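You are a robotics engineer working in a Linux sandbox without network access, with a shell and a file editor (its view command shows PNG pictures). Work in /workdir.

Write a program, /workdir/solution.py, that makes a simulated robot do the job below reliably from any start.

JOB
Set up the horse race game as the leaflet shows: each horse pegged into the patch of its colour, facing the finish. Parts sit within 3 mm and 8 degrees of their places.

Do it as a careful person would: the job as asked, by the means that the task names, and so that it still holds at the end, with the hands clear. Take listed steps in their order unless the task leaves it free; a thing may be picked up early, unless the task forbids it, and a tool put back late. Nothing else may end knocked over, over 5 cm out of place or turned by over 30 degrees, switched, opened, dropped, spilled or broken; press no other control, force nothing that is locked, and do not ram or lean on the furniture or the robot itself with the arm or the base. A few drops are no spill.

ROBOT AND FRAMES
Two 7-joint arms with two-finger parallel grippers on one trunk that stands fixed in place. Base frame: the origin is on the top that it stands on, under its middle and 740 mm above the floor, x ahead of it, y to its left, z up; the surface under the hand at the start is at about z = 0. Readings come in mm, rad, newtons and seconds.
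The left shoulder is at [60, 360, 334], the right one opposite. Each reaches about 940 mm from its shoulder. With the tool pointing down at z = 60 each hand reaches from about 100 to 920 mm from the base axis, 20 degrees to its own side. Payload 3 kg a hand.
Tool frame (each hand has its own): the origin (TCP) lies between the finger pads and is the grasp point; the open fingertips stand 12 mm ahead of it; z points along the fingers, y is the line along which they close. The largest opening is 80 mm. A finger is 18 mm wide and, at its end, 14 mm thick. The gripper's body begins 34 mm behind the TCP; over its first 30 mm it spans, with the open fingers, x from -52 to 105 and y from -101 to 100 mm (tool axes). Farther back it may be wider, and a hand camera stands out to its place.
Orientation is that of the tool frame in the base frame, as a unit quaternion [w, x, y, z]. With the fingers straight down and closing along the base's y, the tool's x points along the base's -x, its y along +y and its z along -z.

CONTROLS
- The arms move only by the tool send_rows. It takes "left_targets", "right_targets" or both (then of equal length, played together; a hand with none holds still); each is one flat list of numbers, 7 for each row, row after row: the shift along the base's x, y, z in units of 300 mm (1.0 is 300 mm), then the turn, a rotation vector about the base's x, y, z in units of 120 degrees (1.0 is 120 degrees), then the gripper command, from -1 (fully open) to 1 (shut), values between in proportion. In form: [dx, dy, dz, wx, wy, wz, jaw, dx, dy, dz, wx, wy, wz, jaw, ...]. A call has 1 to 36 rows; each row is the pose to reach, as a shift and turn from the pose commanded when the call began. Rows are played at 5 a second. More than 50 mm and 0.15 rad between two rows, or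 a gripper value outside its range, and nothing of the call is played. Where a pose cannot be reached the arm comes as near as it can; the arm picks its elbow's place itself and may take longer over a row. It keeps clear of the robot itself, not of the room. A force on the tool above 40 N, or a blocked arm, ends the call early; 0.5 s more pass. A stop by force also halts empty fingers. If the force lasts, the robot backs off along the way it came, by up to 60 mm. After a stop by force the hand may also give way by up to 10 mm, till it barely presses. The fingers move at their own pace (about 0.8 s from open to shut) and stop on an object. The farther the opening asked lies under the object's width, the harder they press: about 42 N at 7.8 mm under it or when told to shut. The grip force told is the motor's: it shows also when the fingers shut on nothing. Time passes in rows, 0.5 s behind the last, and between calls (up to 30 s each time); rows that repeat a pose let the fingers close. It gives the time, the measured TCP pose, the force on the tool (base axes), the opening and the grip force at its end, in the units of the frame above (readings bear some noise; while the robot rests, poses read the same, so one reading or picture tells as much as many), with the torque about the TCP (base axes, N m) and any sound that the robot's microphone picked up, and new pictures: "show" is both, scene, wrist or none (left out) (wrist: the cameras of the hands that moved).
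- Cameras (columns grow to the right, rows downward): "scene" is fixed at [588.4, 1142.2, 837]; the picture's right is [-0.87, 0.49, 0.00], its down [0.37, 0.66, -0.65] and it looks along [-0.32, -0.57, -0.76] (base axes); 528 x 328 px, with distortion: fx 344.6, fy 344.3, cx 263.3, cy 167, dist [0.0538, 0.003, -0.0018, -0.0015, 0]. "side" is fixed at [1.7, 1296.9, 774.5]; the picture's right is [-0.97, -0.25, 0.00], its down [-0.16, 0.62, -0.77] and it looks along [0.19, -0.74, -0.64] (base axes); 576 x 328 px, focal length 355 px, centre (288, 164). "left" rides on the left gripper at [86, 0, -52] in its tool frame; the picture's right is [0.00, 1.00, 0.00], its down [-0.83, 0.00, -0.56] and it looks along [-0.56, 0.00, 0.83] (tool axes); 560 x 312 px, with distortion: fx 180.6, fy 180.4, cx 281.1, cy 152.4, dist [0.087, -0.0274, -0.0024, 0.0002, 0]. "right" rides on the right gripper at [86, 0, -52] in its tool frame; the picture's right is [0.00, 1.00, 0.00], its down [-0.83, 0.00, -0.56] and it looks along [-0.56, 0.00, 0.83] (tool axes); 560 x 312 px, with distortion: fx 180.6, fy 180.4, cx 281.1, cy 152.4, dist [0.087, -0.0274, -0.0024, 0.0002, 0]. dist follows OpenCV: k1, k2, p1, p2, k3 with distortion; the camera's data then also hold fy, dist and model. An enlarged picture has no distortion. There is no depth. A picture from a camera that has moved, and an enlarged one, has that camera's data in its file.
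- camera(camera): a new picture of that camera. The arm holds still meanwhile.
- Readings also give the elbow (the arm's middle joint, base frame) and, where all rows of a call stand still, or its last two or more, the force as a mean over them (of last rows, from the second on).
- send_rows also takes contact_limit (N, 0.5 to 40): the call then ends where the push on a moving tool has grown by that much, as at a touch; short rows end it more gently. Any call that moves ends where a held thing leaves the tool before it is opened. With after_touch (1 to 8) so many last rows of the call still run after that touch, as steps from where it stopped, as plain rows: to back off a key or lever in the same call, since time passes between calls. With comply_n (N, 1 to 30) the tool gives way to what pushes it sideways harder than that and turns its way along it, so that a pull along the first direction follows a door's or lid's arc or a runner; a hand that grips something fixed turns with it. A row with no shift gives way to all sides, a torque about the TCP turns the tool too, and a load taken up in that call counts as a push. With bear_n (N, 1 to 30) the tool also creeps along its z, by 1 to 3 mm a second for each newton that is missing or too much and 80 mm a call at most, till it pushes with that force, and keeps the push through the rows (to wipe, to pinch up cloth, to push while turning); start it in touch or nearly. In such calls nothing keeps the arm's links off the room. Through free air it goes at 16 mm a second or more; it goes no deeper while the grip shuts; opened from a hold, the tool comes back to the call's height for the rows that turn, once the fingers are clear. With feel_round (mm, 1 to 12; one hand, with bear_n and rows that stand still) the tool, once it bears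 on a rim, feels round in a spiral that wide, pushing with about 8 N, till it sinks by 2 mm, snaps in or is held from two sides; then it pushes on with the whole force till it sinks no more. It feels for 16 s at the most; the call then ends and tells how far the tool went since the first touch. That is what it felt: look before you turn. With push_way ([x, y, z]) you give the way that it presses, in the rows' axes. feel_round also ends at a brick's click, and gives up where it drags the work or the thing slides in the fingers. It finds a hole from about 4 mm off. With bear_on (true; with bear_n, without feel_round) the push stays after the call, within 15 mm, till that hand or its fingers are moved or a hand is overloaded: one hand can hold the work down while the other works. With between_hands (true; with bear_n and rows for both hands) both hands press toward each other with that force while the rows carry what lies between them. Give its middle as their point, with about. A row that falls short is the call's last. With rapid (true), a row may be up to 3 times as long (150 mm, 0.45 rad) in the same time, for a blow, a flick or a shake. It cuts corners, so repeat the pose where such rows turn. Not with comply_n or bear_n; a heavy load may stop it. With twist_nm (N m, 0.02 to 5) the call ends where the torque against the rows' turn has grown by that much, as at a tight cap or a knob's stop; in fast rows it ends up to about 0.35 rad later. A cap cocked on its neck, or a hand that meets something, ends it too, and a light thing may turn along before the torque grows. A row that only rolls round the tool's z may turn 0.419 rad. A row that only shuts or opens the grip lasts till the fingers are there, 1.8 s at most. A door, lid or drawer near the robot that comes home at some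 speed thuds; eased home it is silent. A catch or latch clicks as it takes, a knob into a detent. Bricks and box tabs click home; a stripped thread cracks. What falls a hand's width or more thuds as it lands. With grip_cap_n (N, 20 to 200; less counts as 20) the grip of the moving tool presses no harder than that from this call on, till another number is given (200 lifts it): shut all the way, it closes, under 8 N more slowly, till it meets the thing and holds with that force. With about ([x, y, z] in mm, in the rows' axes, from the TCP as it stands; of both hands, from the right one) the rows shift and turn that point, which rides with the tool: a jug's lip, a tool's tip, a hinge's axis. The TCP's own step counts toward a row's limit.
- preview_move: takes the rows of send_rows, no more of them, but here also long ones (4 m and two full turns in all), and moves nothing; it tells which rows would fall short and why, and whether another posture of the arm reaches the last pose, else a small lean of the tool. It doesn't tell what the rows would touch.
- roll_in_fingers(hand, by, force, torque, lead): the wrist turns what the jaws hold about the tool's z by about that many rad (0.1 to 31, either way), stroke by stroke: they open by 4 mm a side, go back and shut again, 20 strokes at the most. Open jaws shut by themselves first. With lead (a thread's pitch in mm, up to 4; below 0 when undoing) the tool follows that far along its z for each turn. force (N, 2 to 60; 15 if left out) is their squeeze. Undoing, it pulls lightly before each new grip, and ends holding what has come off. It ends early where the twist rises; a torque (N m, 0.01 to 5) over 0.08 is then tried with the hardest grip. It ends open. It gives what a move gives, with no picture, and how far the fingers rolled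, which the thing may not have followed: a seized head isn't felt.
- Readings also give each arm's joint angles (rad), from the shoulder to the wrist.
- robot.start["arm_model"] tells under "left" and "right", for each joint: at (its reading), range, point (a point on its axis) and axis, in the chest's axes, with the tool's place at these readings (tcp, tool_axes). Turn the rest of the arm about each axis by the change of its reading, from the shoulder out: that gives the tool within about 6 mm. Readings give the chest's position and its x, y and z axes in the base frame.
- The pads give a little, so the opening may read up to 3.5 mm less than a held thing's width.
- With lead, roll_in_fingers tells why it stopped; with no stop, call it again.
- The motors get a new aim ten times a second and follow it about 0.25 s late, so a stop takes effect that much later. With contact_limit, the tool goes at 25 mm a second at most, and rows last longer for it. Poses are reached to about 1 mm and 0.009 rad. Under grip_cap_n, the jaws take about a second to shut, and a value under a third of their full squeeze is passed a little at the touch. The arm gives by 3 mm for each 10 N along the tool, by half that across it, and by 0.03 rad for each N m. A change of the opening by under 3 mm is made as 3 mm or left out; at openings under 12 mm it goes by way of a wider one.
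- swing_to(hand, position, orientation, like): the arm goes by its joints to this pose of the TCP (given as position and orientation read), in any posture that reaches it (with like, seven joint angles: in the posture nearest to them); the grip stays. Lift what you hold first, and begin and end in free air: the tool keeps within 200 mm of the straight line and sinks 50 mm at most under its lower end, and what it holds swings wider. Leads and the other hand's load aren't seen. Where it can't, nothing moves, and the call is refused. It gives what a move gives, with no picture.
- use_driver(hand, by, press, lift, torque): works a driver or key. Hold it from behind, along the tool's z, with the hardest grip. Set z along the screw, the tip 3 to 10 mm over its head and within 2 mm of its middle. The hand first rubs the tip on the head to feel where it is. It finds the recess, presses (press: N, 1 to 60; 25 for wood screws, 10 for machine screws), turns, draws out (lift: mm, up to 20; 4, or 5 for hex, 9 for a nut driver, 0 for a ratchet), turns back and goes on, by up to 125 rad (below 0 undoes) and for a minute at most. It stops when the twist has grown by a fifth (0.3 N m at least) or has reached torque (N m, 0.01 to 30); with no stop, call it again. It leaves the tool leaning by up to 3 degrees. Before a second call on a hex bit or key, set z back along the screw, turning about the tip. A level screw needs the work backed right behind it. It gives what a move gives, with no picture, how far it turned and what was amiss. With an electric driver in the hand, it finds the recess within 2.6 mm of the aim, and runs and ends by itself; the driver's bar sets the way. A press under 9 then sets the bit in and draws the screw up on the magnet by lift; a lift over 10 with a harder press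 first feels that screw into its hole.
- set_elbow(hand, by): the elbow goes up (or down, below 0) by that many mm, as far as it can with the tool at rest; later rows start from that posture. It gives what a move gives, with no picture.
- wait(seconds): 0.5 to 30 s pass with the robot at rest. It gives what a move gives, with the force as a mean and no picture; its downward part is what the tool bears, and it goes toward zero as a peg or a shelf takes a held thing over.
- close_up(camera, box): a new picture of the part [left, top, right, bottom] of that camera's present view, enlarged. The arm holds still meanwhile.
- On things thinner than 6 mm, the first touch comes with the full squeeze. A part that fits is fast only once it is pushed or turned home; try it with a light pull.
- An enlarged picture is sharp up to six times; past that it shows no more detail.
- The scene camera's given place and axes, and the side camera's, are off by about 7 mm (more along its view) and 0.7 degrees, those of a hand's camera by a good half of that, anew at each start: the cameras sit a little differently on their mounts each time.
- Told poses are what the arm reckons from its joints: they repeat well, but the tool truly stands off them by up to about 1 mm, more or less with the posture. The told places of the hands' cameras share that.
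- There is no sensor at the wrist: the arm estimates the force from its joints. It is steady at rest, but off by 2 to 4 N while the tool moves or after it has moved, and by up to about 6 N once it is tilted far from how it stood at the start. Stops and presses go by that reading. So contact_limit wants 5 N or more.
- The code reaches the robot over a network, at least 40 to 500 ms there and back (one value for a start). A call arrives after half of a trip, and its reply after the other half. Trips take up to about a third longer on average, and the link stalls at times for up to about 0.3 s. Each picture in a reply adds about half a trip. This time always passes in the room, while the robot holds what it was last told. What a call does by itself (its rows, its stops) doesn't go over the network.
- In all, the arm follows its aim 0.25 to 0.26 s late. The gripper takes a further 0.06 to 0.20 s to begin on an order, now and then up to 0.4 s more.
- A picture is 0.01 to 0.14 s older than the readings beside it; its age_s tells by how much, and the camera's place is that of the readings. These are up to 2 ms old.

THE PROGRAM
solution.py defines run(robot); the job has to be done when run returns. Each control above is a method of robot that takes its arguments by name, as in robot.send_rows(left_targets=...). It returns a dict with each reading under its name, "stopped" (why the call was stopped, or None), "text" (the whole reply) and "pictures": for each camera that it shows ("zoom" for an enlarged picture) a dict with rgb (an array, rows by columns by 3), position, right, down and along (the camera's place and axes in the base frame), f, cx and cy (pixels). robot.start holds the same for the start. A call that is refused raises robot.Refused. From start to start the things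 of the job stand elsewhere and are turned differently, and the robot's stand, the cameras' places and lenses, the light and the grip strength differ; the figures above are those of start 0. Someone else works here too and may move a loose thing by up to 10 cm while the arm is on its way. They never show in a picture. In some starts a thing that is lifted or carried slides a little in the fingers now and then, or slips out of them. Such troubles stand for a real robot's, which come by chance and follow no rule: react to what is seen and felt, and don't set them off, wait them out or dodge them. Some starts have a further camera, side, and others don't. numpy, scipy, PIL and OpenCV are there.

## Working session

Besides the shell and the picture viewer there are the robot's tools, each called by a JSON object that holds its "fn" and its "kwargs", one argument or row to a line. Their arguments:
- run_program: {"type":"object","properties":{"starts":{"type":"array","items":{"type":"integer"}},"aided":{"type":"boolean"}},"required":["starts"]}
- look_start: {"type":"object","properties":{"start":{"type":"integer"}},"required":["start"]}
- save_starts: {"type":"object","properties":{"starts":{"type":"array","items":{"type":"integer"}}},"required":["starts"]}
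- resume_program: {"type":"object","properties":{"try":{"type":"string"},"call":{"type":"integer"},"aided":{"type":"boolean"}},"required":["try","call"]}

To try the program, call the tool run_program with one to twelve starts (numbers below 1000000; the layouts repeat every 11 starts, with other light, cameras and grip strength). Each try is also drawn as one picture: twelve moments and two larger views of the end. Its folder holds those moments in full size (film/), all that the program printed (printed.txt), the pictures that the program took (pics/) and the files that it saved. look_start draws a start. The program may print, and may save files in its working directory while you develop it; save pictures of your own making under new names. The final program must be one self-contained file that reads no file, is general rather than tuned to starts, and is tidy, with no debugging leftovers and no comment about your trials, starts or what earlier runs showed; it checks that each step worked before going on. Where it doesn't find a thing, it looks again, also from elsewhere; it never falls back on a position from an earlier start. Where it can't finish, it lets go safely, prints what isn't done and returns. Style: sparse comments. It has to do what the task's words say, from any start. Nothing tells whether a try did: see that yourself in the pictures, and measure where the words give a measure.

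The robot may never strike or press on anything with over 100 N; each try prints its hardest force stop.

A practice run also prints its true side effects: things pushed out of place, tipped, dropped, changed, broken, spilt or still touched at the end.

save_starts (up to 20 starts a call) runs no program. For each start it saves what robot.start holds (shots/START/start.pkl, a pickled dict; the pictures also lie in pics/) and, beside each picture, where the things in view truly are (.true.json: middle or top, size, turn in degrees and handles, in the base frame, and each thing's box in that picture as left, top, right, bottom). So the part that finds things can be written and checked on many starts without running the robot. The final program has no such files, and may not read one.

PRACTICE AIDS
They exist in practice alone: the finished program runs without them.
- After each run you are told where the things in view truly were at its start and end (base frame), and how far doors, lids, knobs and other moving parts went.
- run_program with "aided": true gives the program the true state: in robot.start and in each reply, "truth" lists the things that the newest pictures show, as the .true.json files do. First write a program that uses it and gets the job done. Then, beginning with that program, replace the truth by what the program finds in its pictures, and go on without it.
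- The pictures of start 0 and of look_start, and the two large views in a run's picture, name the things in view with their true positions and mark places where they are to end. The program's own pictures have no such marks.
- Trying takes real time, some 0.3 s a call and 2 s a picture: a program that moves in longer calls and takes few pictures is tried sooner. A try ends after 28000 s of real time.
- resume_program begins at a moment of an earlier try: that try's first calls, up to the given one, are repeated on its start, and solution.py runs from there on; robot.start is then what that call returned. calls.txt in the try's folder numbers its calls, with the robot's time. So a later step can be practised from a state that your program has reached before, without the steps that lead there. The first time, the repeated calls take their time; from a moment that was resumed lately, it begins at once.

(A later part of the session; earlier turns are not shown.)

```bash
cd /workdir && cat src/e_motion.py src/f_cell.py
```

```text
# ---------------------------------------------------------------- moving an arm

JOINT_PACE = np.array([1, 1, 1, 1, .7, .7, .5])
TRANSIT_GAP = 14
CLUTTER = Box((-100, -2000, 0), (900, 2000, 40))


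class Halt(Exception):
    """A step did not work out."""


class Stuck(Halt):
    """There is no step to take."""


class Lost(Stuck):
    """A part is nowhere to be seen."""


class Arm:
    def __init__(self, cell, side):
        self.cell, self.side = cell, side
        self.chain = Chain(cell.robot.start, side)
        self.lens = cell.robot.start["pictures"][side]
        self.cast, self.mount = colour_cast(self.lens["rgb"]), EYE
        self.load = self.hold = self.grasp = None
        self.opening, self.reluctance, self.barred, self.is_gauged = 80.0, 0, [], False
        self.read(cell.robot.start)
        self.rest = self.q

    @property
    def other(self):
        return next(arm for arm in self.cell.arms if arm is not self)

    @property
    def is_parked(self):
        return self.travel(self.rest) < .2

    def read(self, reply):
        rotation = Rotation.from_quat(np.roll(reply[self.side + "_orientation"], -1))
        self.T = pose(rotation.as_matrix(), reply[self.side + "_position"])
        self.q = np.array(reply[self.side + "_joint angles"], float)
        self.width = reply[self.side + "_grip_width"]
        if self.load:
            self.load.T = self.T @ self.hold

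    def take(self, part, hold):
        self.load, self.hold, self.grasp, part.rivals = part, hold, hold, []

    def held(self):
        return Hold(self.hold, self.width + 1, 0)

    def links(self, q=None):
        centres = self.chain.balls(self.chain.frames(self.q if q is None else q))[0]
        return [Ball(centre, radius) for centre, radius in zip(centres, BALLS[:, 4])]

    def hand(self, q=None):
        T = self.T if q is None else self.chain.frames(q)[0, 6]
        return [box.at(T) for box in PALM + fingers(self.width)]

    def body(self):
        return self.links() + self.hand()

    def berth(self, q=None):
        """The arm and the stand as the other arm has to pass them."""
        return STAND + [ball.grown(10) for ball in self.links(q)] + self.hand(q)

    def outline(self):
        points = hand_points(self.width, fine=False)
        return np.vstack([points, apply(self.hold, self.load.shape.hull)]) if self.load else points

    def gaps(self, q, points, *groups):
        """For each posture its least gap to the arm itself, to what the robot keeps off, and to each group of solids."""
        frames = self.chain.frames(q)
        balls, X, radii = self.chain.balls(frames), apply(frames[:, 6], points), BALLS[:, 4]
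        own = [np.linalg.norm(X - balls[:, i, None], axis=-1) - radii[i] for i in range(WRIST - 1)]
        own += [np.linalg.norm(balls[:, WRIST:] - balls[:, i, None], axis=-1) - radii[i] - radii[WRIST:] for i in range(ELBOW)]
        others = [[clearance(solids, X[:, :count]), clearance(solids, balls[:, UPPER_ARM:], 95) - radii[UPPER_ARM:]]
                  for solids, count in [(KEEP_OFF, HAND_COUNT)] + [(solids, None) for solids in groups]]
        return np.column_stack([np.hstack(gaps).min(1) for gaps in [own] + others])

    def room(self, q, points, solids):
        return self.gaps(q, points, solids).min(1)

    def is_free(self, q):
        """Which postures are well up in free air while the other arm rests."""
        return self.room(q, self.outline(), self.cell.solids(self.load) + self.other.berth(self.other.rest) + [CLUTTER]) > TRANSIT_GAP + 6

    def travel(self, q, start=None):
        return np.abs((q - (self.q if start is None else start)) * JOINT_PACE).max(-1)

    def nearest_posture(self, T, like):
        options = self.chain.postures(T[None])[0]
        distance = np.nan_to_num(np.linalg.norm(options - like, axis=1), nan=np.inf)
        return options[distance.argmin()] if distance.min() < 2 else None

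    def moved(self, q, up=0, back=0):
        """The posture near q with the tool raised or drawn back, or None."""
        return self.nearest_posture(shift(z=up) @ self.chain.frames(q)[0, 6] @ shift(z=-back), q)

    def folded(self, first, last):
        return np.array([first, -.45, 0, 2.35, 0, 1.24, last])

    def detours(self, goal):
        ends = [self.q, goal, (self.q + goal) / 2]
        raised = [self.moved(q, rise) for q in ends for rise in (45, 110, 200, 320)]
        facing = [heading(self.chain.frames(q)[0, 6, :3, 3] - self.chain.shoulder) for q in ends[:2]]
        folded = [self.folded(np.radians(a) * self.chain.signs[0], q[6]) for a in facing + [0] for q in ends[:2]]
        eased = [(a + b) / 2 for a, b in zip(ends, (folded[0], folded[3]))]
        return [q for q in raised + folded + eased if q is not None]

    def byways(self, goal):
        """Free postures scattered round both ends of a way and between them."""
        centres = np.repeat([self.q, goal, self.q, goal, (self.q + goal) / 2], 60, 0)
        spread = np.repeat([.12, .12, .35, .35, .5], 60)[:, None] / JOINT_PACE
        q = centres + spread * np.random.default_rng(0).normal(size=centres.shape)
        free = (self.chain.strain(q) < 6) & (self.chain.slack(q).min(1) > .1) & self.is_free(q)
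        return [posture for group, keep in zip(np.split(q, 5), np.split(free, 5)) for posture in group[keep][:6]]

    def route(self, goal, between, barred):
        """Those of the postures between through which the goal is reached in free air, or None."""
        groups, points = (self.cell.solids(self.load), self.other.berth(), [CLUTTER]), self.outline()
        nodes = [self.q, goal] + between
        tight = self.gaps(np.array(nodes[:2]), points, *groups) - 1.5
        if tight[1, :-1].min() < 0:
            return None

        def passable(i, j):
            if any(self.travel(nodes[i], a) + self.travel(nodes[j], b) < .1 for a, b in barred):
                return False
            q = np.linspace(nodes[i], nodes[j], int(self.travel(nodes[j], nodes[i]) / .025) + 3)
            need = np.minimum(*(tight[k] + 40 * self.travel(q, nodes[k])[:, None] for k in (0, 1)))
            return (self.gaps(q, points, *groups) >= np.minimum(need, TRANSIT_GAP)).all()

        queue, reached = [(0, 0, (0,))], set()
        while queue:
            _, cost, path = heapq.heappop(queue)
            last = path[-1]
            if last in reached or (last and not passable(path[-2], last)):
                continue
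            if last == 1:
                return [nodes[i] for i in path[1:]]
            reached.add(last)
            for i in set(range(len(nodes))) - reached:
                further = cost + .6 + self.travel(nodes[i], nodes[last])
                heapq.heappush(queue, (further + self.travel(nodes[i], goal), further, path + (i,)))
        return None

    def legs(self, start, end):
        """Splits a swing so that the tool keeps near the straight line in each leg."""
        track = self.chain.frames(np.linspace(start, end, 9))[:, 6, :3, 3]
        bow = np.linalg.norm(track - np.linspace(track[0], track[-1], 9), axis=1).max()
        if bow < 130 and track[:, 2].min() > min(track[0, 2], track[-1, 2]) - 30:
            return [end]
        return self.legs(start, (start + end) / 2) + self.legs((start + end) / 2, end)

    def trace(self, q):
        """Rows along the track that the tool takes in a swing."""
        track = self.chain.frames(np.linspace(self.q, q, 200))[:, 6]
        steps = np.array([untwist(step) for step in inv(track[:-1]) @ track[1:]])
        length = np.cumsum(np.maximum(np.linalg.norm(steps[:, :3], axis=1) / 36, np.linalg.norm(steps[:, 3:], axis=1) / .11))
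        marks = np.linspace(0, length[-1], int(length[-1]) + 2)[1:37]
        return self.rows(track[1:][np.searchsorted(length, marks - 1e-9)])

    def swing(self, q):
        """Goes to a posture by the joints, or by rows where the robot won't swing; False if it will do neither."""
        T = self.chain.frames(q)[0, 6]
        try:
            reply = self.cell.call("swing_to", hand=self.side, position=T[:3, 3].tolist(), like=q.tolist(),
                                   orientation=np.roll(Rotation.from_matrix(T[:3, :3]).as_quat(), 1).tolist())
        except self.cell.robot.Refused:
            rows = self.trace(q)
            if not self.reaches(rows):
                return False
            reply = self.cell.call("send_rows", **rows)
        self.check(reply)
        return True

    def follow(self, path):
        """Swings through postures till the arm has strayed from them; gives a stretch that was refused, if any."""
        for goal in path:
            start = self.q
            for q in self.legs(start, goal):
                if not self.swing(q):
                    return [(start, goal), (self.q, goal)]
                if self.travel(q) > .2:
                    return []
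        return []

    def go(self, goal):
        """Brings the arm to a posture, or one with the same tool pose, through free air; False if there is no way."""
        barred, T = [], self.chain.frames(goal)[0, 6]
        for _ in range(7):
            between = self.detours(goal)
            path = self.route(goal, between, barred) or self.route(goal, between + self.byways(goal), barred)
            if not path or len(barred) > 6:
                break
            barred += self.follow(path)
            if np.abs(apply(self.T, PALM_CORNERS) - apply(T, PALM_CORNERS)).max() < 8:
                return True
        return False

    def rows(self, poses):
        moves = (poses[:, :3, 3] - self.T[:3, 3]) / 300
        spins = Rotation.from_matrix(poses[:, :3, :3] @ self.T[:3, :3].T).as_rotvec() / np.radians(120)
        return {self.side + "_targets": np.c_[moves, spins, np.full(len(poses), 1 - self.opening / 40)].ravel().tolist()}

    def line(self, goals, step):
        poses = [self.T]
        for goal in goals:
            start, change = poses[-1], untwist(inv(poses[-1]) @ goal)
            count = int(max(np.linalg.norm(change[:3]) / step, np.linalg.norm(change[3:]) / .1)) + 1
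            poses += [start @ twist(change * k / count) for k in range(1, count + 1)]
        return self.rows(np.array(poses[1:37]))

    def reaches(self, rows):
        return "fall short" not in self.cell.robot.preview_move(**rows)["text"]

    def slide(self, *goals, step=25, **options):
        """Moves the tool in straight lines; True if it was stopped on the way."""
        reply = self.cell.call("send_rows", **self.line(goals, step), **options)
        self.check(reply, may_stop=True)
        return bool(reply["stopped"])

    def feel_down(self):
        """Bears down lightly and feels round for a hole."""
        rows = self.rows(np.array([self.T] * 2))
        self.check(self.cell.call("send_rows", **rows, bear_n=10, feel_round=3, push_way=[0, 0, -1]), may_stop=True)

    def rise(self, height):
        self.slide(shift(z=min(height, 12)) @ self.T, shift(z=height) @ self.T)

    def grip(self, opening):
        self.opening = float(opening)
        self.cell.call("send_rows", **{self.side + "_targets": [0] * 6 + [1 - self.opening / 40]})

    def check(self, reply, may_stop=False):
        if self.load and self.width < 3:
            part, self.load = self.load, None
            part.known = False
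            raise Halt(f"the {part.name} slipped out")
        if reply["stopped"] and not may_stop:
            raise Halt(f"the {self.side} arm was stopped")

    def choose_rest(self):
        """Folded, and turned as far outwards as the room allows."""
        outward = np.sign(self.chain.shoulder[1]) * self.chain.signs[0]
        options = np.array([self.folded(outward * a, -.8) for a in np.radians([-20, 0, 20, 45, 70, 90])])
        free = self.room(options, hand_points(80, fine=False), self.cell.bounds()) > 20
        self.rest = options[np.flatnonzero(free).max(initial=0)]

    def park(self):
        return self.is_parked or self.go(self.rest)

    def approach(self, q, up=0, back=0):
        """Goes to above or behind a posture, which is barred from then on if there is no way right up to it."""
        goal = self.moved(q, up, back)
        if goal is None or not self.go(goal) or not self.reaches(self.line(self.chain.frames(q)[:, 6], 25)):
            self.barred.append(q)
            raise Halt(f"the {self.side} arm has no way there")

    def free_postures(self, poses, before, things, robot):
        """For each tool pose the easiest posture that is clear there and at the pose before it, and its cost."""
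        options, earlier = self.chain.postures(poses), self.chain.postures(before)
        strain, hand = np.maximum(self.chain.strain(options), self.chain.strain(earlier)), hand_points(20, fine=False)
        strain[self.travel(options, earlier) > .7] = np.inf
        for barred in self.barred:
            strain[self.travel(options, barred) < .2] = np.inf
            strain[np.linalg.norm((poses - self.chain.frames(barred)[0, 6])[:, :3, 3], axis=1) < 80] += 2.5
        q, cost = options[:, 0].copy(), np.full(len(poses), np.inf)
        for choice in strain.argsort(1).T[[0, 3, 7, 12]]:
            rows = np.flatnonzero(strain[np.arange(len(poses)), choice] < np.minimum(cost, 14))
            if len(rows):
                there, above = options[rows, choice[rows]], earlier[rows, choice[rows]]
                gap = np.min([self.room(there, hand[:0], things), self.room(there, hand, robot), self.room(above, hand, things + robot)], 0)
                trial = strain[rows, choice[rows]] + 2 * crowding(gap * .4, 1.6)
                better = rows[trial < cost[rows]]
                q[better], cost[better] = options[better, choice[better]], trial[trial < cost[rows]]
        return q, cost

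    def best_postures(self, poses):
        """For each tool pose the easiest posture and its cost."""
        q = self.chain.postures(poses)
        cost = self.chain.strain(q) + .35 * np.nan_to_num(self.travel(q))
        return q[np.arange(len(q)), cost.argmin(1)], cost.min(1)

    def look(self, points, zoom=None):
        """A picture of the hand's camera that takes in these points."""
        d = apply(inv(self.T @ CAMERA @ self.mount), points)
        ray = d[:, :2] / np.maximum(d[:, 2:], 1)
        ray *= 1 + .06 * dot(ray, ray).clip(0, 1.5)[:, None]
        uv = ray * self.lens["f"] + [self.lens["cx"], self.lens["cy"]]
        view = View(self.cell.photograph(self.side, uv.min(0) - 4, uv.max(0) + 4, zoom), self.cast, self.mount)
        view.blockers = [box.at(view.tool) for box in PALM[:3] + fingers(self.width)] + self.links()[:WRIST] + self.other.body() + STAND
        return view


# ---------------------------------------------------------------- the table and what is on it

class Thing:
    def __init__(self, name, shape, colour):
        self.name, self.shape, self.colour = name, shape, colour
        self.T, self.known, self.rivals, self.not_at, self.doubts, self.shoves = None, False, [], [], 0, 0
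        self.colours = np.where(shape.colours == "own", colour, shape.colours)
        self.shades = sorted(set(self.colours) - {""})
        self.palette = np.where(self.colours == "", -1, np.searchsorted(self.shades, self.colours))

    @property
    def centre(self):
        return apply(self.T, self.shape.centre)

    def solids(self):
        return [] if self.T is None else [box.at(self.T) for box in self.shape.boxes]


class Cell:
    def __init__(self, robot):
        self.robot = robot
        self.arms = [Arm(self, side) for side in ("left", "right")]
        self.board, self.leaflet = Thing("board", BOARD, "wood"), Thing("leaflet", LEAFLET, "wood")
        self.blocks = [Thing("block", shape, "wood") for shape in BLOCKS]
        self.parts = ([Thing(f"{colour} horse", HORSE, colour) for colour in PATCHES]
                      + [Thing("fence", FENCE, "white") for _ in range(4)] + [Thing("cup", CUP, "gold")]
                      + [Thing("post", POST, "red") for _ in range(2)] + [Thing("beam", BEAM, "red")])
        self.surveyed = False

    def call(self, control, **arguments):
        reply = getattr(self.robot, control)(**arguments)
        if "left_position" in reply:
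            for arm in self.arms:
                arm.read(reply)
        return reply

    def bounds(self):
        """Room that the arms keep out of: the walls, the next game, and where nothing has been looked at yet."""
        wall = self.board.T[1, 3] + 1020 if self.board.known else max(510, self.robot.start["left_position"][1] + 140)
        out = [Box((715, -2000, 0), (900, 2000, 1200)), Box((-500, wall, 0), (900, 2000, 1200))]
        if self.board.T is None:
            return out + [Box((-100, -2000, 0), (800, 2000, 280))]
        x, y = self.board.T[:2, 3]
        out += [Box((440, -2000, 0), (900, y - 620, 285)), Box((160, -2000, 0), (900, y - 620, 130)),
                Box((160, -2000, 0), (900, y - 470, 35))]
        if self.leaflet.T is None:
            out.append(Box((x + 140, y - 300, 0), (900, y + 300, 275)))
        return out if self.surveyed else out + [Box((-100, -2000, 0), (900, 2000, 115))]

    def floors(self):
        return [solid for thing in [self.board] + self.blocks for solid in thing.solids()]

    def fixtures(self):
        return self.bounds() + self.leaflet.solids()

    def part_solids(self, but=None):
        return [solid for part in self.parts if part is not but for solid in part.solids()]

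    def solids(self, but=None):
        return [TABLE] + self.floors() + self.fixtures() + self.part_solids(but)

    def obstructions(self, part):
        return self.floors() + self.leaflet.solids()[:1] + self.part_solids(part)

    def holder(self, part):
        return next((arm for arm in self.arms if arm.load is part), None)

    def sits_in(self, part, name, slot):
        return part.name == name and part.known and not self.holder(part) and part.shape.offset(part.T, self.board.T @ slot) < 3

    def is_seated(self, part):
        return any(self.sits_in(part, *step) for step in SLOTS)

    def loose(self):
        return [part for part in self.parts if part.known and not self.holder(part) and not self.is_seated(part)]

    def is_filled(self, name, slot):
        return any(self.sits_in(part, name, slot) for part in self.parts)

    def unfilled(self):
        return [(name, slot) for name, slot in SLOTS if not self.is_filled(name, slot)]

    def stands_on(self, part, floor):
        return part.T is not None and not self.holder(part) and floor.solids()[0].distance(part.centre * [1, 1, 0]) < 2

    def move_floor(self, floor, T):
        """Sets the pose of the board or a block, and takes along what stands on it."""
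        if floor.T is not None:
            T = max(T @ floor.shape.symmetries, key=lambda option: option[:3, 0] @ floor.T[:3, 0])
            for part in self.parts:
                if self.stands_on(part, floor):
                    part.T = T @ inv(floor.T) @ part.T
        floor.T, floor.known = T, True

    def photograph(self, camera, lo, hi, zoom=None):
        """The part lo to hi of a camera's view, in one enlargement or, at a given zoom, pieced together from several."""
        full = np.array(self.robot.start["pictures"][camera]["rgb"].shape[1::-1], float)
        lo, hi = np.clip(lo, 0, full - 20), np.clip(hi, 20, full)
        size = full / max(zoom or 1, min(6, (full / (hi - lo)).min()))
        counts = np.ceil((hi - lo - size - 1) / (size - 8)).clip(0).astype(int) + 1
        starts = [np.linspace(a, b - s, n) if n > 1 else [np.clip((a + b - s) / 2, 0, f - s)]
                  for a, b, s, n, f in zip(lo, hi, size, counts, full)]
        tiles = [self.call("close_up", camera=camera, box=[*corner.tolist(), *(corner + size).tolist()])["pictures"]["zoom"]
                 for corner in lattice(*starts)]
        if len(tiles) == 1:
            return tiles[0]
        f = tiles[0]["f"]
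        corners = np.array([(np.array([[0, 0], full - 1]) - [t["cx"], t["cy"]]) * f / t["f"] for t in tiles])
        grid = corners.reshape(*counts, 2, 2)
        origin = np.array([grid[0, :, 0, 0].max(), grid[:, 0, 0, 1].max()])
        extent = np.array([grid[-1, :, 1, 0].min(), grid[:, -1, 1, 1].min()]) - origin
        canvas = np.zeros((int(extent[1]), int(extent[0]), 4), np.float32)
        for tile, corner in zip(tiles, corners[:, 0] - origin):
            layer = np.dstack([tile["rgb"], np.ones(tile["rgb"].shape[:2])]).astype(np.float32)
            layer = cv2.warpAffine(layer, np.c_[np.eye(2) * f / tile["f"], corner], canvas.shape[1::-1])
            shared, filled = (layer[..., 3] > .999) & (canvas[..., 3] > .999), layer[..., 3] > .999
            if shared.sum() > 200:
                layer[..., :3] *= np.median((canvas[shared, :3] + 1) / (layer[shared, :3] + 1), 0)
            canvas[filled] = layer[filled]
        canvas = canvas[..., :3].clip(0, 255).astype(np.uint8)
        return dict(tiles[0], rgb=canvas, cx=-origin[0], cy=-origin[1])
```

```bash
cd /workdir && cat src/i_survey.py; cat dev/wrap.py; cat dev/mk.sh; cat dev/probe5.py; cat dev/drops.py
```

```text
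# ---------------------------------------------------------------- looking round

Outlook = namedtuple("Outlook", "arm q cost shown")
SURE, BORNE_OUT, OUTLOOK_HEIGHT = .6, .42, 325


def outlooks(cell, spots, earlier):
    """Postures high over the table, each with the spots that it shows well and from a side not yet taken."""
    lo, hi = spots.min(0), spots.max(0)
    more = max(0, 200 - (hi[1] - lo[1]) / 2)
    poses = np.array([shift(x, y, OUTLOOK_HEIGHT) @ turn("z", bearing) @ DOWNWARD @ turn("y", tilt) for x, y, bearing, tilt in
                      lattice((200, 330, 460), span(lo[1] - more, hi[1] + more, 130), np.arange(0, 360, 45), (0, -14))])
    taken, found = [unit(view.eye - spots) * view.shows(spots)[:, None] for view in earlier], []
    for arm in cell.arms:
        q, cost = arm.best_postures(poses)
        easy = np.flatnonzero(cost < 4)
        for i in easy[arm.is_free(q[easy])] if len(easy) else ():
            camera = poses[i] @ CAMERA
            d, ray = apply(inv(camera), spots), camera[:3, 3] - spots
            shown = (np.abs(d[:, 0]) < .98 * d[:, 2]) & (d[:, 1] > -.66 * d[:, 2]) & (d[:, 1] < .12 * d[:, 2]) & (dot(ray, ray) < 580 ** 2)
            for side in taken:
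                shown &= dot(side, unit(ray)) < .9
            shown[shown] = ~hidden(STAND + cell.leaflet.solids()[:1], spots[shown], camera[:3, 3])
            found.append(Outlook(arm, q[i], cost[i] + arm.reluctance, shown))
    return found


def tour(cell, spots, earlier=(), most=7):
    """Pictures from above that together show the spots."""
    options, wanted, views = outlooks(cell, spots, earlier), np.ones(len(spots), bool), []
    while options and len(views) < most:
        options.sort(key=lambda option: (option.shown & wanted).sum() / (8 + option.cost - option.arm.other.is_parked))
        arm, q, _, shown = options.pop()
        new = spots[shown & wanted]
        if len(new) <= len(spots) / 150:
            break
        if arm.other.park() and arm.go(q):
            views.append(arm.look(np.vstack(new[:, None] + lattice((-45, 45), (-45, 45), (-15, 40))), 3))
            wanted &= ~(shown & views[-1].shows(spots))
    return views


def spots_round(cell, centre, reach):
    """Places on the table, within reach of a centre along x and y, where a part may be."""
    lo, hi = np.maximum(centre[:2] - reach, [20, -2000]), np.minimum(centre[:2] + reach, [630, 2000])
    spots = lattice(span(lo[0], hi[0], 25), span(lo[1], hi[1], 25), (15,))
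    return spots[(clearance(STAND, spots) > 20) & (clearance(cell.leaflet.solids(), spots) > 13)]


def table_spots(cell):
    return spots_round(cell, cell.board.centre + [0, 20, 0], np.array([400, 490]))


def glimpse_board(cell):
    """The likeliest pose of the board by the fixed cameras."""
    best = Find(0, None)
    for camera in sorted({"scene", "side"} & set(cell.robot.start["pictures"])):
        if best.score < SURE + .15:
            picture = cell.photograph(camera, np.zeros(2), np.full(2, 1000.))
            view = View(picture, colour_cast(picture["rgb"]), blockers=STAND + [solid for arm in cell.arms for solid in arm.body()])
            best = max([best] + search(cell.board, [Plan(view, (0, -900), (750, 900), 4)], spots=4), key=lambda find: find.score)
    return best


def find_board(cell):
    """Finds the board with a hand's camera, first near where it is thought to be."""
    views = []
    for reach, most in ((170, 1), (260, 3), (600, 5)):
        centre = cell.board.centre
        views += tour(cell, spots_round(cell, centre, reach), views, most)
        plans = [Plan(view, (0, centre[1] - reach - 200), (750, centre[1] + reach + 200), 4) for view in views]
        finds = search(cell.board, plans, blockers=cell.part_solids(), spots=4)
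        if finds and finds[0].score > SURE:
            cell.move_floor(cell.board, finds[0].T)
            return views
    raise Halt("the board was not found")


def tool_pose_to_see(target, distance, elevation, bearing):
    """The tool pose that has the target a little above the middle of the picture."""
    return (shift(*target) @ turn("z", bearing) @ turn("y", elevation) @ shift(-distance)
            @ turn("y", -52) @ DOWNWARD @ shift(*-CAMERA[:3, 3]))


def align_camera(arm, count, give):
    """Learns how the hand's camera sits from pictures of the board, taken from several sides."""
    cell, views, taken = arm.cell, [], []
    near = np.clip(apply(inv(cell.board.T), arm.chain.shoulder)[0], -70, 70)
    distances, elevations, bearings = lattice((230, 290, 380), (38, 50, 65, 80), np.arange(0, 360, 20)).T
    arm.other.park()
    for along, across in ((1, 0), (.2, 0), (1, 30), (.6, -30))[:count]:
        target = apply(cell.board.T, np.array([near * along, across, 0]))
        q, cost = arm.best_postures(np.array([tool_pose_to_see(target, *way) for way in zip(distances, elevations, bearings)]))
        cost += 2 * (distances > 300) + 1.5 * (elevations < 45) + sum(3 * np.cos(np.radians(bearings - old)).clip(0) ** 2 for old in taken)
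        for i in np.argsort(cost)[:25]:
            if cost[i] < 10 and arm.is_free(q[i])[0] and arm.go(q[i]):
                taken.append(bearings[i])
                views.append(arm.look(target + lattice((-1, 1), (-1, 1), (0,)) * distances[i] / 4))
                break
    result = calibrate(views, cell.board.T, give)
    if result:
        arm.mount, cell.board.T = result
    return bool(result)


def is_doubtful(thing, plans, blockers):
    """Whether the pictures show the place of a thing well, but not the thing."""
    if max(plan.worth(thing.centre, thing.shape.size / 3) for plan in plans) < .6:
        return False
    find = judge(thing, thing.T, plans, blockers)
    return find.score < SURE - .1 or thing.shape.offset(find.T, thing.T) > 6


def check_seat(cell, part, seat, views):
    """Whether the pictures show the part down in this seat or standing on its rims; if so, its pose is noted."""
    shape, reach, blockers = part.shape, PEG_REACH[part.shape], cell.obstructions(part)
    shares = [view.shows(apply(seat, shape.skin[::20]), blockers).mean() for view in views]
    views = [view for view, share in zip(views, shares) if share > max(.15, .7 * max(shares))]
    leans = [shift(z=PEG / 2) @ turn("y", np.degrees(np.arcsin(side * PEG / (2 * reach)))) for side in (1, -1) if reach]
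    fits = [refine(shape, seat @ guess, views, (2, 2, 1, .5, .5, 1), seat, blockers=blockers) for guess in [EYE, shift(z=PEG)] + leans]
    T, support = max(fits, key=lambda fit: fit[1])
    if fits[0][1] > max(BORNE_OUT, support - .06) and shape.offset(fits[0][0], seat) < 4 + shape.size / 100:
        part.T = seat
    elif support > BORNE_OUT + .1:
        part.T = T
    else:
        return False
    part.rivals = []
    return True


def find_fixtures(cell, views):
    x, y = cell.board.centre[:2]
    if cell.leaflet.T is None:
        finds = search(cell.leaflet, [Plan(view, (x + 140, y - 400), (720, y + 400), 4) for view in views], spots=3)
        cell.leaflet.T = finds[0].T if finds and finds[0].score > .45 else None
    sheet = cell.leaflet.solids()[:1]
    blockers = sheet + cell.part_solids()
    plans = [Plan(view, (-60, y - 520), (720, y + 600), 4, sheet, [cell.board]) for view in views]
    for block in cell.blocks:
        if not block.known or is_doubtful(block, plans, blockers):
            finds = search(block, plans, blockers=blockers, spots=3)
            if finds and finds[0].score > .45:
                cell.move_floor(block, finds[0].T)


def unclaimed(part, finds, known):
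    """Those finds that are not some known part, with less credit for unlikely ones, the best first."""
    taken, kept = [solid for other in known for solid in other.solids()], []
    for score, T in finds:
        refuted = any(np.linalg.norm(apply(T, part.shape.centre) - spot) < 15 for spot in part.not_at)
        on_rims, at_wall = T[2, 2] > .99 and T[2, 3] > BLOCK_HEIGHT + PEG / 2, T[0, 3] > 675
        if (clearance(taken, apply(T, part.shape.skin[::7])) < .5).mean() < .15:
            kept.append(Find(score - .2 * refuted - .15 * at_wall - .04 * on_rims, T))
    return ranked(kept)


def tumbled_finds(part, seeds, plans, floors, blockers):
    poses = [find.T for seed in distinct(part.shape, seeds, part.shape.size, 2)
             for find in tumble(part, apply(seed.T, part.shape.centre), plans, floors)]
    return [Find(score - .1, T) for score, T in (judge(part, T, plans, blockers, 12) for T in poses)]


def take_stock(cell, views, wanted=None):
    """Checks what is known against the pictures, and searches them for whatever is missing; less will do for a wanted part."""
    find_fixtures(cell, views)
    y, floors, sheet = cell.board.centre[1], cell.floors(), cell.leaflet.solids()[:1]
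    known, searched = [cell.board], {}
    plans = [Plan(view, (-60, y - 560), (720, y + 620), 2, sheet, known) for view in views]
    for part in cell.parts:
        if part.known and not cell.holder(part) and not cell.is_seated(part):
            part.known = not is_doubtful(part, plans, floors + sheet)
    for name, slot in cell.unfilled() if cell.surveyed else ():
        lost = [part for part in cell.parts if part.name == name and not part.known]
        if lost and not any(part.known and part.shape.offset(part.T, cell.board.T @ slot) < 15 for part in cell.parts):
            lost[0].known = check_seat(cell, lost[0], cell.board.T @ slot, views)
    known += [part for part in cell.parts if part.known]
    for part in [part for part in cell.parts[::-1] if not part.known]:
        if part.name not in searched:
            spots = {FENCE: 20, POST: 8}.get(part.shape, 10 if part.colour == "black" else 4)
            searched[part.name] = search(part, plans, floors, floors + sheet, spots)
        finds = unclaimed(part, searched[part.name], known[1:])
        if cell.surveyed and finds and finds[0].score < .9:
            finds = ranked(finds + unclaimed(part, tumbled_finds(part, finds, plans, floors, floors + sheet), known[1:]))
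        if finds and finds[0].score > SURE - .13 * (part is wanted):
            near = [find for find in finds if find.score > finds[0].score - .15 and part.shape.offset(find.T, finds[0].T) < 70]
            part.T, *part.rivals = [find.T for find in distinct(part.shape, near, 6, 4)]
            part.known = True
            known.append(part)


def hunt(cell, part, views=()):
    """Looks for a part, first from two sides round its last place, then all over the table and from other sides."""
    last, rounds = part.T, [[table_spots(cell)]] * 2
    if last is not None:
        rounds.insert(0, [spots_round(cell, part.centre, reach) for reach in (125, 90)])
    part.T, part.known = None, False
    for left, regions in zip(range(len(rounds))[::-1], rounds):
        for spots in regions:
            views = [*tour(cell, spots, views), *views]
        take_stock(cell, views, None if left else part)
        if part.known:
            return
        if last is not None:
            part.not_at.append(apply(last, part.shape.centre))
    raise Lost(f"the {part.name} was not found")


def get_ready(cell):
    """Finds the board, learns the hands' cameras and surveys the table."""
    glimpse = glimpse_board(cell)
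    for arm in cell.arms:
        if arm.T[2, 3] < OUTLOOK_HEIGHT:
            arm.rise(OUTLOOK_HEIGHT + 10 - arm.T[2, 3])
    for arm in cell.arms:
        arm.choose_rest()
        arm.park()
    if glimpse.score < SURE:
        glimpse = max(glimpse, glimpse_board(cell), key=lambda find: find.score)
    if glimpse.T is None:
        raise Halt("the board was not found")
    cell.board.T = glimpse.T
    for _ in range(3):
        find_board(cell)
        for arm in cell.arms:
            arm.choose_rest()
        near, far = sorted(cell.arms, key=lambda arm: abs(arm.chain.shoulder[1] - cell.board.centre[1]))
        if align_camera(near, 4, 30):
            break
    else:
        raise Halt("the board could not be measured")
    far.reluctance = 0 if align_camera(far, 3, .5) else 4
    views = []
    for _ in range(2):
        if cell.leaflet.T is None or not all(thing.known for thing in cell.blocks + cell.parts):
            views += tour(cell, table_spots(cell), views)
            take_stock(cell, views)
    cell.surveyed = True


# DEV
import pickle,time,sys,io,traceback
np.set_printoptions(precision=1,suppress=True,linewidth=220)
def _show(way):
    if not way[1]: return 'NO WAY'
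    o=f'{way[0]:.1f}'
    for st in way[1]:
        if isinstance(st,Station):
            if st.T is None: continue
            o+=f' [{st.arm.side[0]} c{st.cost:.1f} tilt{angle(st.T[:3,2],-Z_AXIS):.0f} roll{np.degrees(np.arcsin(st.T[2,1])):.0f} at{inv(st.hold.T)[:3,3].round()} w{st.hold.width:.0f}+{st.opening-st.hold.width:.0f}{"" if st.closing is EYE else " HINGE"}]'
        else: o+=f' <meet {st.giver.chain.frames(st.giving)[0,6,:3,3].round()} w{st.hold.width:.0f}>'
    return o
_K=np.array([1,1,1,57.3,57.3,57.3])
class _Rec:
    def __init__(s,robot,log):
        s.robot,s.start,s.Refused,s.log,s.n,s.t=robot,robot.start,robot.Refused,log,0,0
        s.out=open('rec.pkl','wb'); pickle.dump(robot.start,s.out); s.truth=[]
    def __getattr__(s,name):
        def f(**k):
            s.n+=1
            if s.n>1800: s.log('CALL CAP'); raise RuntimeError('call cap')
            try: r=getattr(s.robot,name)(**k)
            except s.Refused as e:
                pickle.dump((name,k,str(e)),s.out); s.log('  REFUSED',name,k.get('hand'),np.array(k.get('position',0)),str(e)[:160]); raise
            q=dict(r); q['pictures']={c:dict(p,rgb=cv2.imencode('.png',p['rgb'])[1].tobytes()) for c,p in r.get('pictures',{}).items()}
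            pickle.dump((name,k,q),s.out); s.out.flush(); s.t=r.get('t',s.t); s.truth=r.get('truth') or s.truth
            if name=='send_rows' and r['stopped']:
                sd='left' if 'left_targets' in k else 'right'
                s.log('   rows',sd[0],len(k[sd+'_targets'])//7,np.array(r[sd+'_position']),'F',np.array(r[sd+'_force']),'w',r[sd+'_grip_width'],str(r['stopped']).split('):')[-1][:50])
            if name=='swing_to' and r['stopped']: s.log('   SWING STOPPED',r['text'][:300])
            for line in r.get('text','').split('\n'):
                if 'sound' in line.lower() or 'heard' in line.lower(): s.log('   SOUND',line[:200])
            return r
        return f
def _snapper(G,R,path):
    """dumps cell states at each advance and stock-taking"""
    import pickle
    out=open(path,'wb'); V=G['View']; init=V.__init__; seen={}
    def init2(s,picture,cast=1,mount=G['EYE'],blockers=()):
        init(s,picture,cast,mount,blockers); s.args=(picture,cast)
    V.__init__=init2
    def solid(b): return ('box',b.T,b.half) if hasattr(b,'half') else ('ball',b.centre,b.extent)
    def state(c):
        things=[c.board,c.leaflet]+c.blocks+c.parts
        return dict(n=R.n,surveyed=c.surveyed,truth=R.truth,things=[(t.T,t.known,t.not_at) for t in things],
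                    arms=[dict({k:getattr(a,k) for k in('T','q','width','mount','hold','grasp','opening','reluctance','barred','rest')},load=c.parts.index(a.load) if a.load else None) for a in c.arms])
    def view(v):
        if getattr(v,'key',None) is None:
            v.key=len(seen); seen[v.key]=1; p,cast=v.args
            pickle.dump(('view',v.key,dict(p,rgb=G['cv2'].imencode('.png',p['rgb'])[1].tobytes()),cast,G['inv'](v.told)@v.T,[solid(b) for b in v.blockers]),out)
        return v.key
    adv,stock=G['advance'],G['take_stock']
    def advance(c,name,slot,*a):
        pickle.dump(('advance',state(c),name,slot),out); out.flush(); return adv(c,name,slot,*a)
    def take_stock(c,views,*a,**k):
        pickle.dump(('stock',state(c),[view(v) for v in views]),out); out.flush(); return stock(c,views,*a,**k)
    G['advance'],G['take_stock']=advance,take_stock
_run=run
def run(robot):
    G=globals(); file=open('log.txt','w'); t0=time.process_time()
    def log(*a): print(f'{R.n:4d} {R.t:6.1f} {time.process_time()-t0:4.0f}',*a,file=file,flush=True)
    R=_Rec(robot,log); depth=[]; sup=[]; held=[]; G['LOG']=log; _snapper(G,R,'snap.pkl')
    def tr(name,centre):
        ts=[t for t in R.truth if name in t['name']]
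        if not ts: return ''
        t=min(ts,key=lambda t:np.linalg.norm(centre-t['centre'])); return f"| true {np.array(t['centre'])-centre} yaw {t['yaw']} tilt {t.get('tilt')}"
    def hook(name,before=None,after=None):
        f=G[name]
        def g(*a,**k):
            if before: before(*a,**k)
            depth.append(name)
            try: r=f(*a,**k)
            except Halt as e:
                if len(depth)<3: log('HALT in',name,e)
                raise
            finally: depth.pop()
            if after: after(r,*a,**k)
            return r
        G[name]=g
    names={HORSE:'horse',FENCE:'fence',CUP:'cup',POST:'post',BEAM:'beam',BOARD:'board'}
    def refined(r,shape,T,views,*a,**k):
        sup.append(r[1])
        if depth and depth[-1] in('inspect','aim','hand_over','review'):
            v=views[0]; ax=v.tool if depth[-1]=='gauge' else EYE; C=apply(r[0],shape.centre)
            d=np.r_[(C-apply(T,shape.centre))@ax[:3,:3],untwist(r[0]@inv(T))[3:]@ax[:3,:3]*57.3]
            log('    fit',depth[-1],names[shape],f'{r[1]:.2f}',d,f'yaw {heading(r[0][:3,0]):.1f} tilt {angle(r[0][:3,2],Z_AXIS):.1f}',tr(names[shape],C))
    hook('refine',None,refined)
    hook('glimpse_board',None,lambda r,c:log('glimpse',round(r.score,2),r.T is not None and (r.T[:2,3],round(heading(r.T[:3,0])))))
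    hook('find_board',None,lambda r,c:log('board',len(r),c.board.T[:3,3],round(heading(c.board.T[:3,0]),1)))
    hook('align_camera',None,lambda r,a,*_:log('align',a.side,r,untwist(a.mount)*_K,a.cell.board.T[:3,3],round(heading(a.cell.board.T[:3,0]),1)))
    hook('tour',None,lambda r,*a,**k:log('tour',[v.eye for v in r]))
    hook('search',None,lambda r,th,*a,**k:log('   search',th.name,[(round(float(f.score),2),*apply(f.T,th.shape.centre).round().astype(int).tolist()) for f in r[:5]]))
    hook('tumbled_finds',None,lambda r,th,*a,**k:log('   tumbled',th.name,[(round(float(f.score),2),*apply(f.T,th.shape.centre).round().astype(int).tolist(),round(angle(f.T[:3,2],Z_AXIS))) for f in ranked(r)[:4]]))
    hook('is_doubtful',None,lambda r,th,*a:r and log('   doubtful',th.name))
    hook('take_stock',None,lambda r,c,v,*a:log('stock; missing',[p.name for p in c.parts+c.blocks if not p.known],c.leaflet.T is not None))
    hook('hunt',lambda c,p,*a:log('HUNT',p.name),lambda r,c,p,*a:log(' found',p.name,p.centre,f'tilt {angle(p.T[:3,2],Z_AXIS):.0f}',len(p.rivals),tr(p.name,p.centre)))
    hook('plan',None,lambda r,c,p,g:log(' plan',p.name,p.centre,_show(r)))
    hook('fill',lambda c,n,s:log('=== ',n,s[:3,3]))
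    for n in('pick','hand_over','place'): hook(n,(lambda n:lambda *a:log(' ',n))(n))
    for n in('inspect','aim'): hook(n)
    hook('close_on',None,lambda r,a,h:log('   closed',r,a.width,h.width))
    hook('insert',None,lambda r,a,t:log('   INSERT',r,round(height_over(a,t),1),(a.T-t)[:3,3]))
    def gauged(r,a,v):
        d=a.hold@inv(a.grasp); C=a.load.centre
        log('    gauge',' '.join(f'{s:.2f}' for s in sup[:8]),f'n{len(sup)} {max(sup):.2f}','SLID' if a.grasp is not held[0] else '',(a.hold-held[0])[:3,3],(untwist(a.hold@inv(held[0]))*_K)[3:],f'tilt {angle(a.load.T[:3,2],Z_AXIS):.1f}',tr(names[a.load.shape],C))
    def gauging(a,v): sup.clear(); held[:]=[a.grasp]
    hook('gauge',gauging,gauged)
    hook('check_seat',lambda *a:sup.clear(),lambda r,c,p,seat,v:log('    seat',p.name,r,p.T is seat,' '.join(f'{s:.2f}' for s in sup),tr(names[p.shape],apply(seat,p.shape.centre))))
    hook('review',lambda c:log('REVIEW')); hook('set_aside',lambda *a:log('SET ASIDE'))
    hook('make_room',lambda c,p,g:log('MAKE ROOM',p.name,p.centre))
    hook('shove',lambda c,p,s:log('SHOVE',p.name,p.centre,s.arm.side,f'tilt {angle(s.T[:3,2],-Z_AXIS):.0f}',s.T[:3,3],s.closing[:3,3]),lambda r,c,p,s:log('  shoved to',p.centre,tr(p.name,p.centre)))
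    _run(R); log('end')
#!/bin/sh
cd /workdir; cat src/a_geometry.py src/b_shapes.py src/b2_models.py src/c_kinematics.py src/d_vision.py src/d2_matching.py src/g_finding.py src/e_motion.py src/f_cell.py src/h_planning.py src/i_survey.py src/j_job.py "$@" > solution.py


def _probe(robot):
    G=globals(); cell=Cell(robot); get_ready(cell); log=G['LOG']
    def force(part,want=70):
        opts=presses(cell,part); sl=[s for s in slides(cell,part) if np.linalg.norm(s)<=want][::-1]
        tilt=random.choice([0,24,48]); opts=sorted(opts,key=lambda o:o.cost+abs(angle(o.T[:3,2],-Z_AXIS)-tilt)/6); random.shuffle(sl); sl.sort(key=lambda s:-round(np.linalg.norm(s)))
        for o in opts[:10]:
            for s in sl[:10]:
                if drawn_share(cell,part,o,s)==1:
                    attempt(drag,cell,part,o._replace(closing=shift(*s))); attempt(hunt,cell,part); return
        log('nothing for',part.name)
    random.seed(int(robot.start['pictures']['scene']['rgb'].sum()))
    def lay(part):
        st=takings(cell,part,holds_of(part.shape),0)[0]; attempt(pick,cell,part,st)
        if st.arm.load: attempt(set_aside,cell,st.arm)
        attempt(hunt,cell,part)
    todo=random.sample([cell.parts[i] for i in (0,6,10,11,13)],3)
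    for part in todo:
        lay(part); force(part); force(part)
import random
_run=_probe


import random
_run2=run
def run(robot):
    G=globals(); rng=random.Random(int(robot.start['pictures']['scene']['rgb'].sum())); done=set(); where=[None]
    def drop(arm,p):
        if arm.load and arm.load not in done and rng.random()<p:
            done.add(arm.load); G['LOG']('DROP',arm.load.name,where[0],arm.load.centre)
            arm.grip(min(80,arm.width+14)); arm.grip(0); arm.check({'stopped':None})
    for n in('pick','hand_over','place','insert'):
        def mk(n,f):
            def g(*a): where[0]=n; return f(*a)
            return g
        G[n]=mk(n,G[n])
    g0=G['gauge']; s0=Arm.swing
    def gauge(arm,view): drop(arm,{'pick':.15,'hand_over':.05,'place':.12,'insert':0}[where[0]]); g0(arm,view)
    def swing(arm,q): r=s0(arm,q); drop(arm,.1); return r
    G['gauge']=gauge; Arm.swing=swing
    _run2(robot)
```

```bash
cd /workdir && sh dev/mk.sh dev/wrap.py && python -c "import solution" && cp -r src src_bak7
```

```text
(no output)
```

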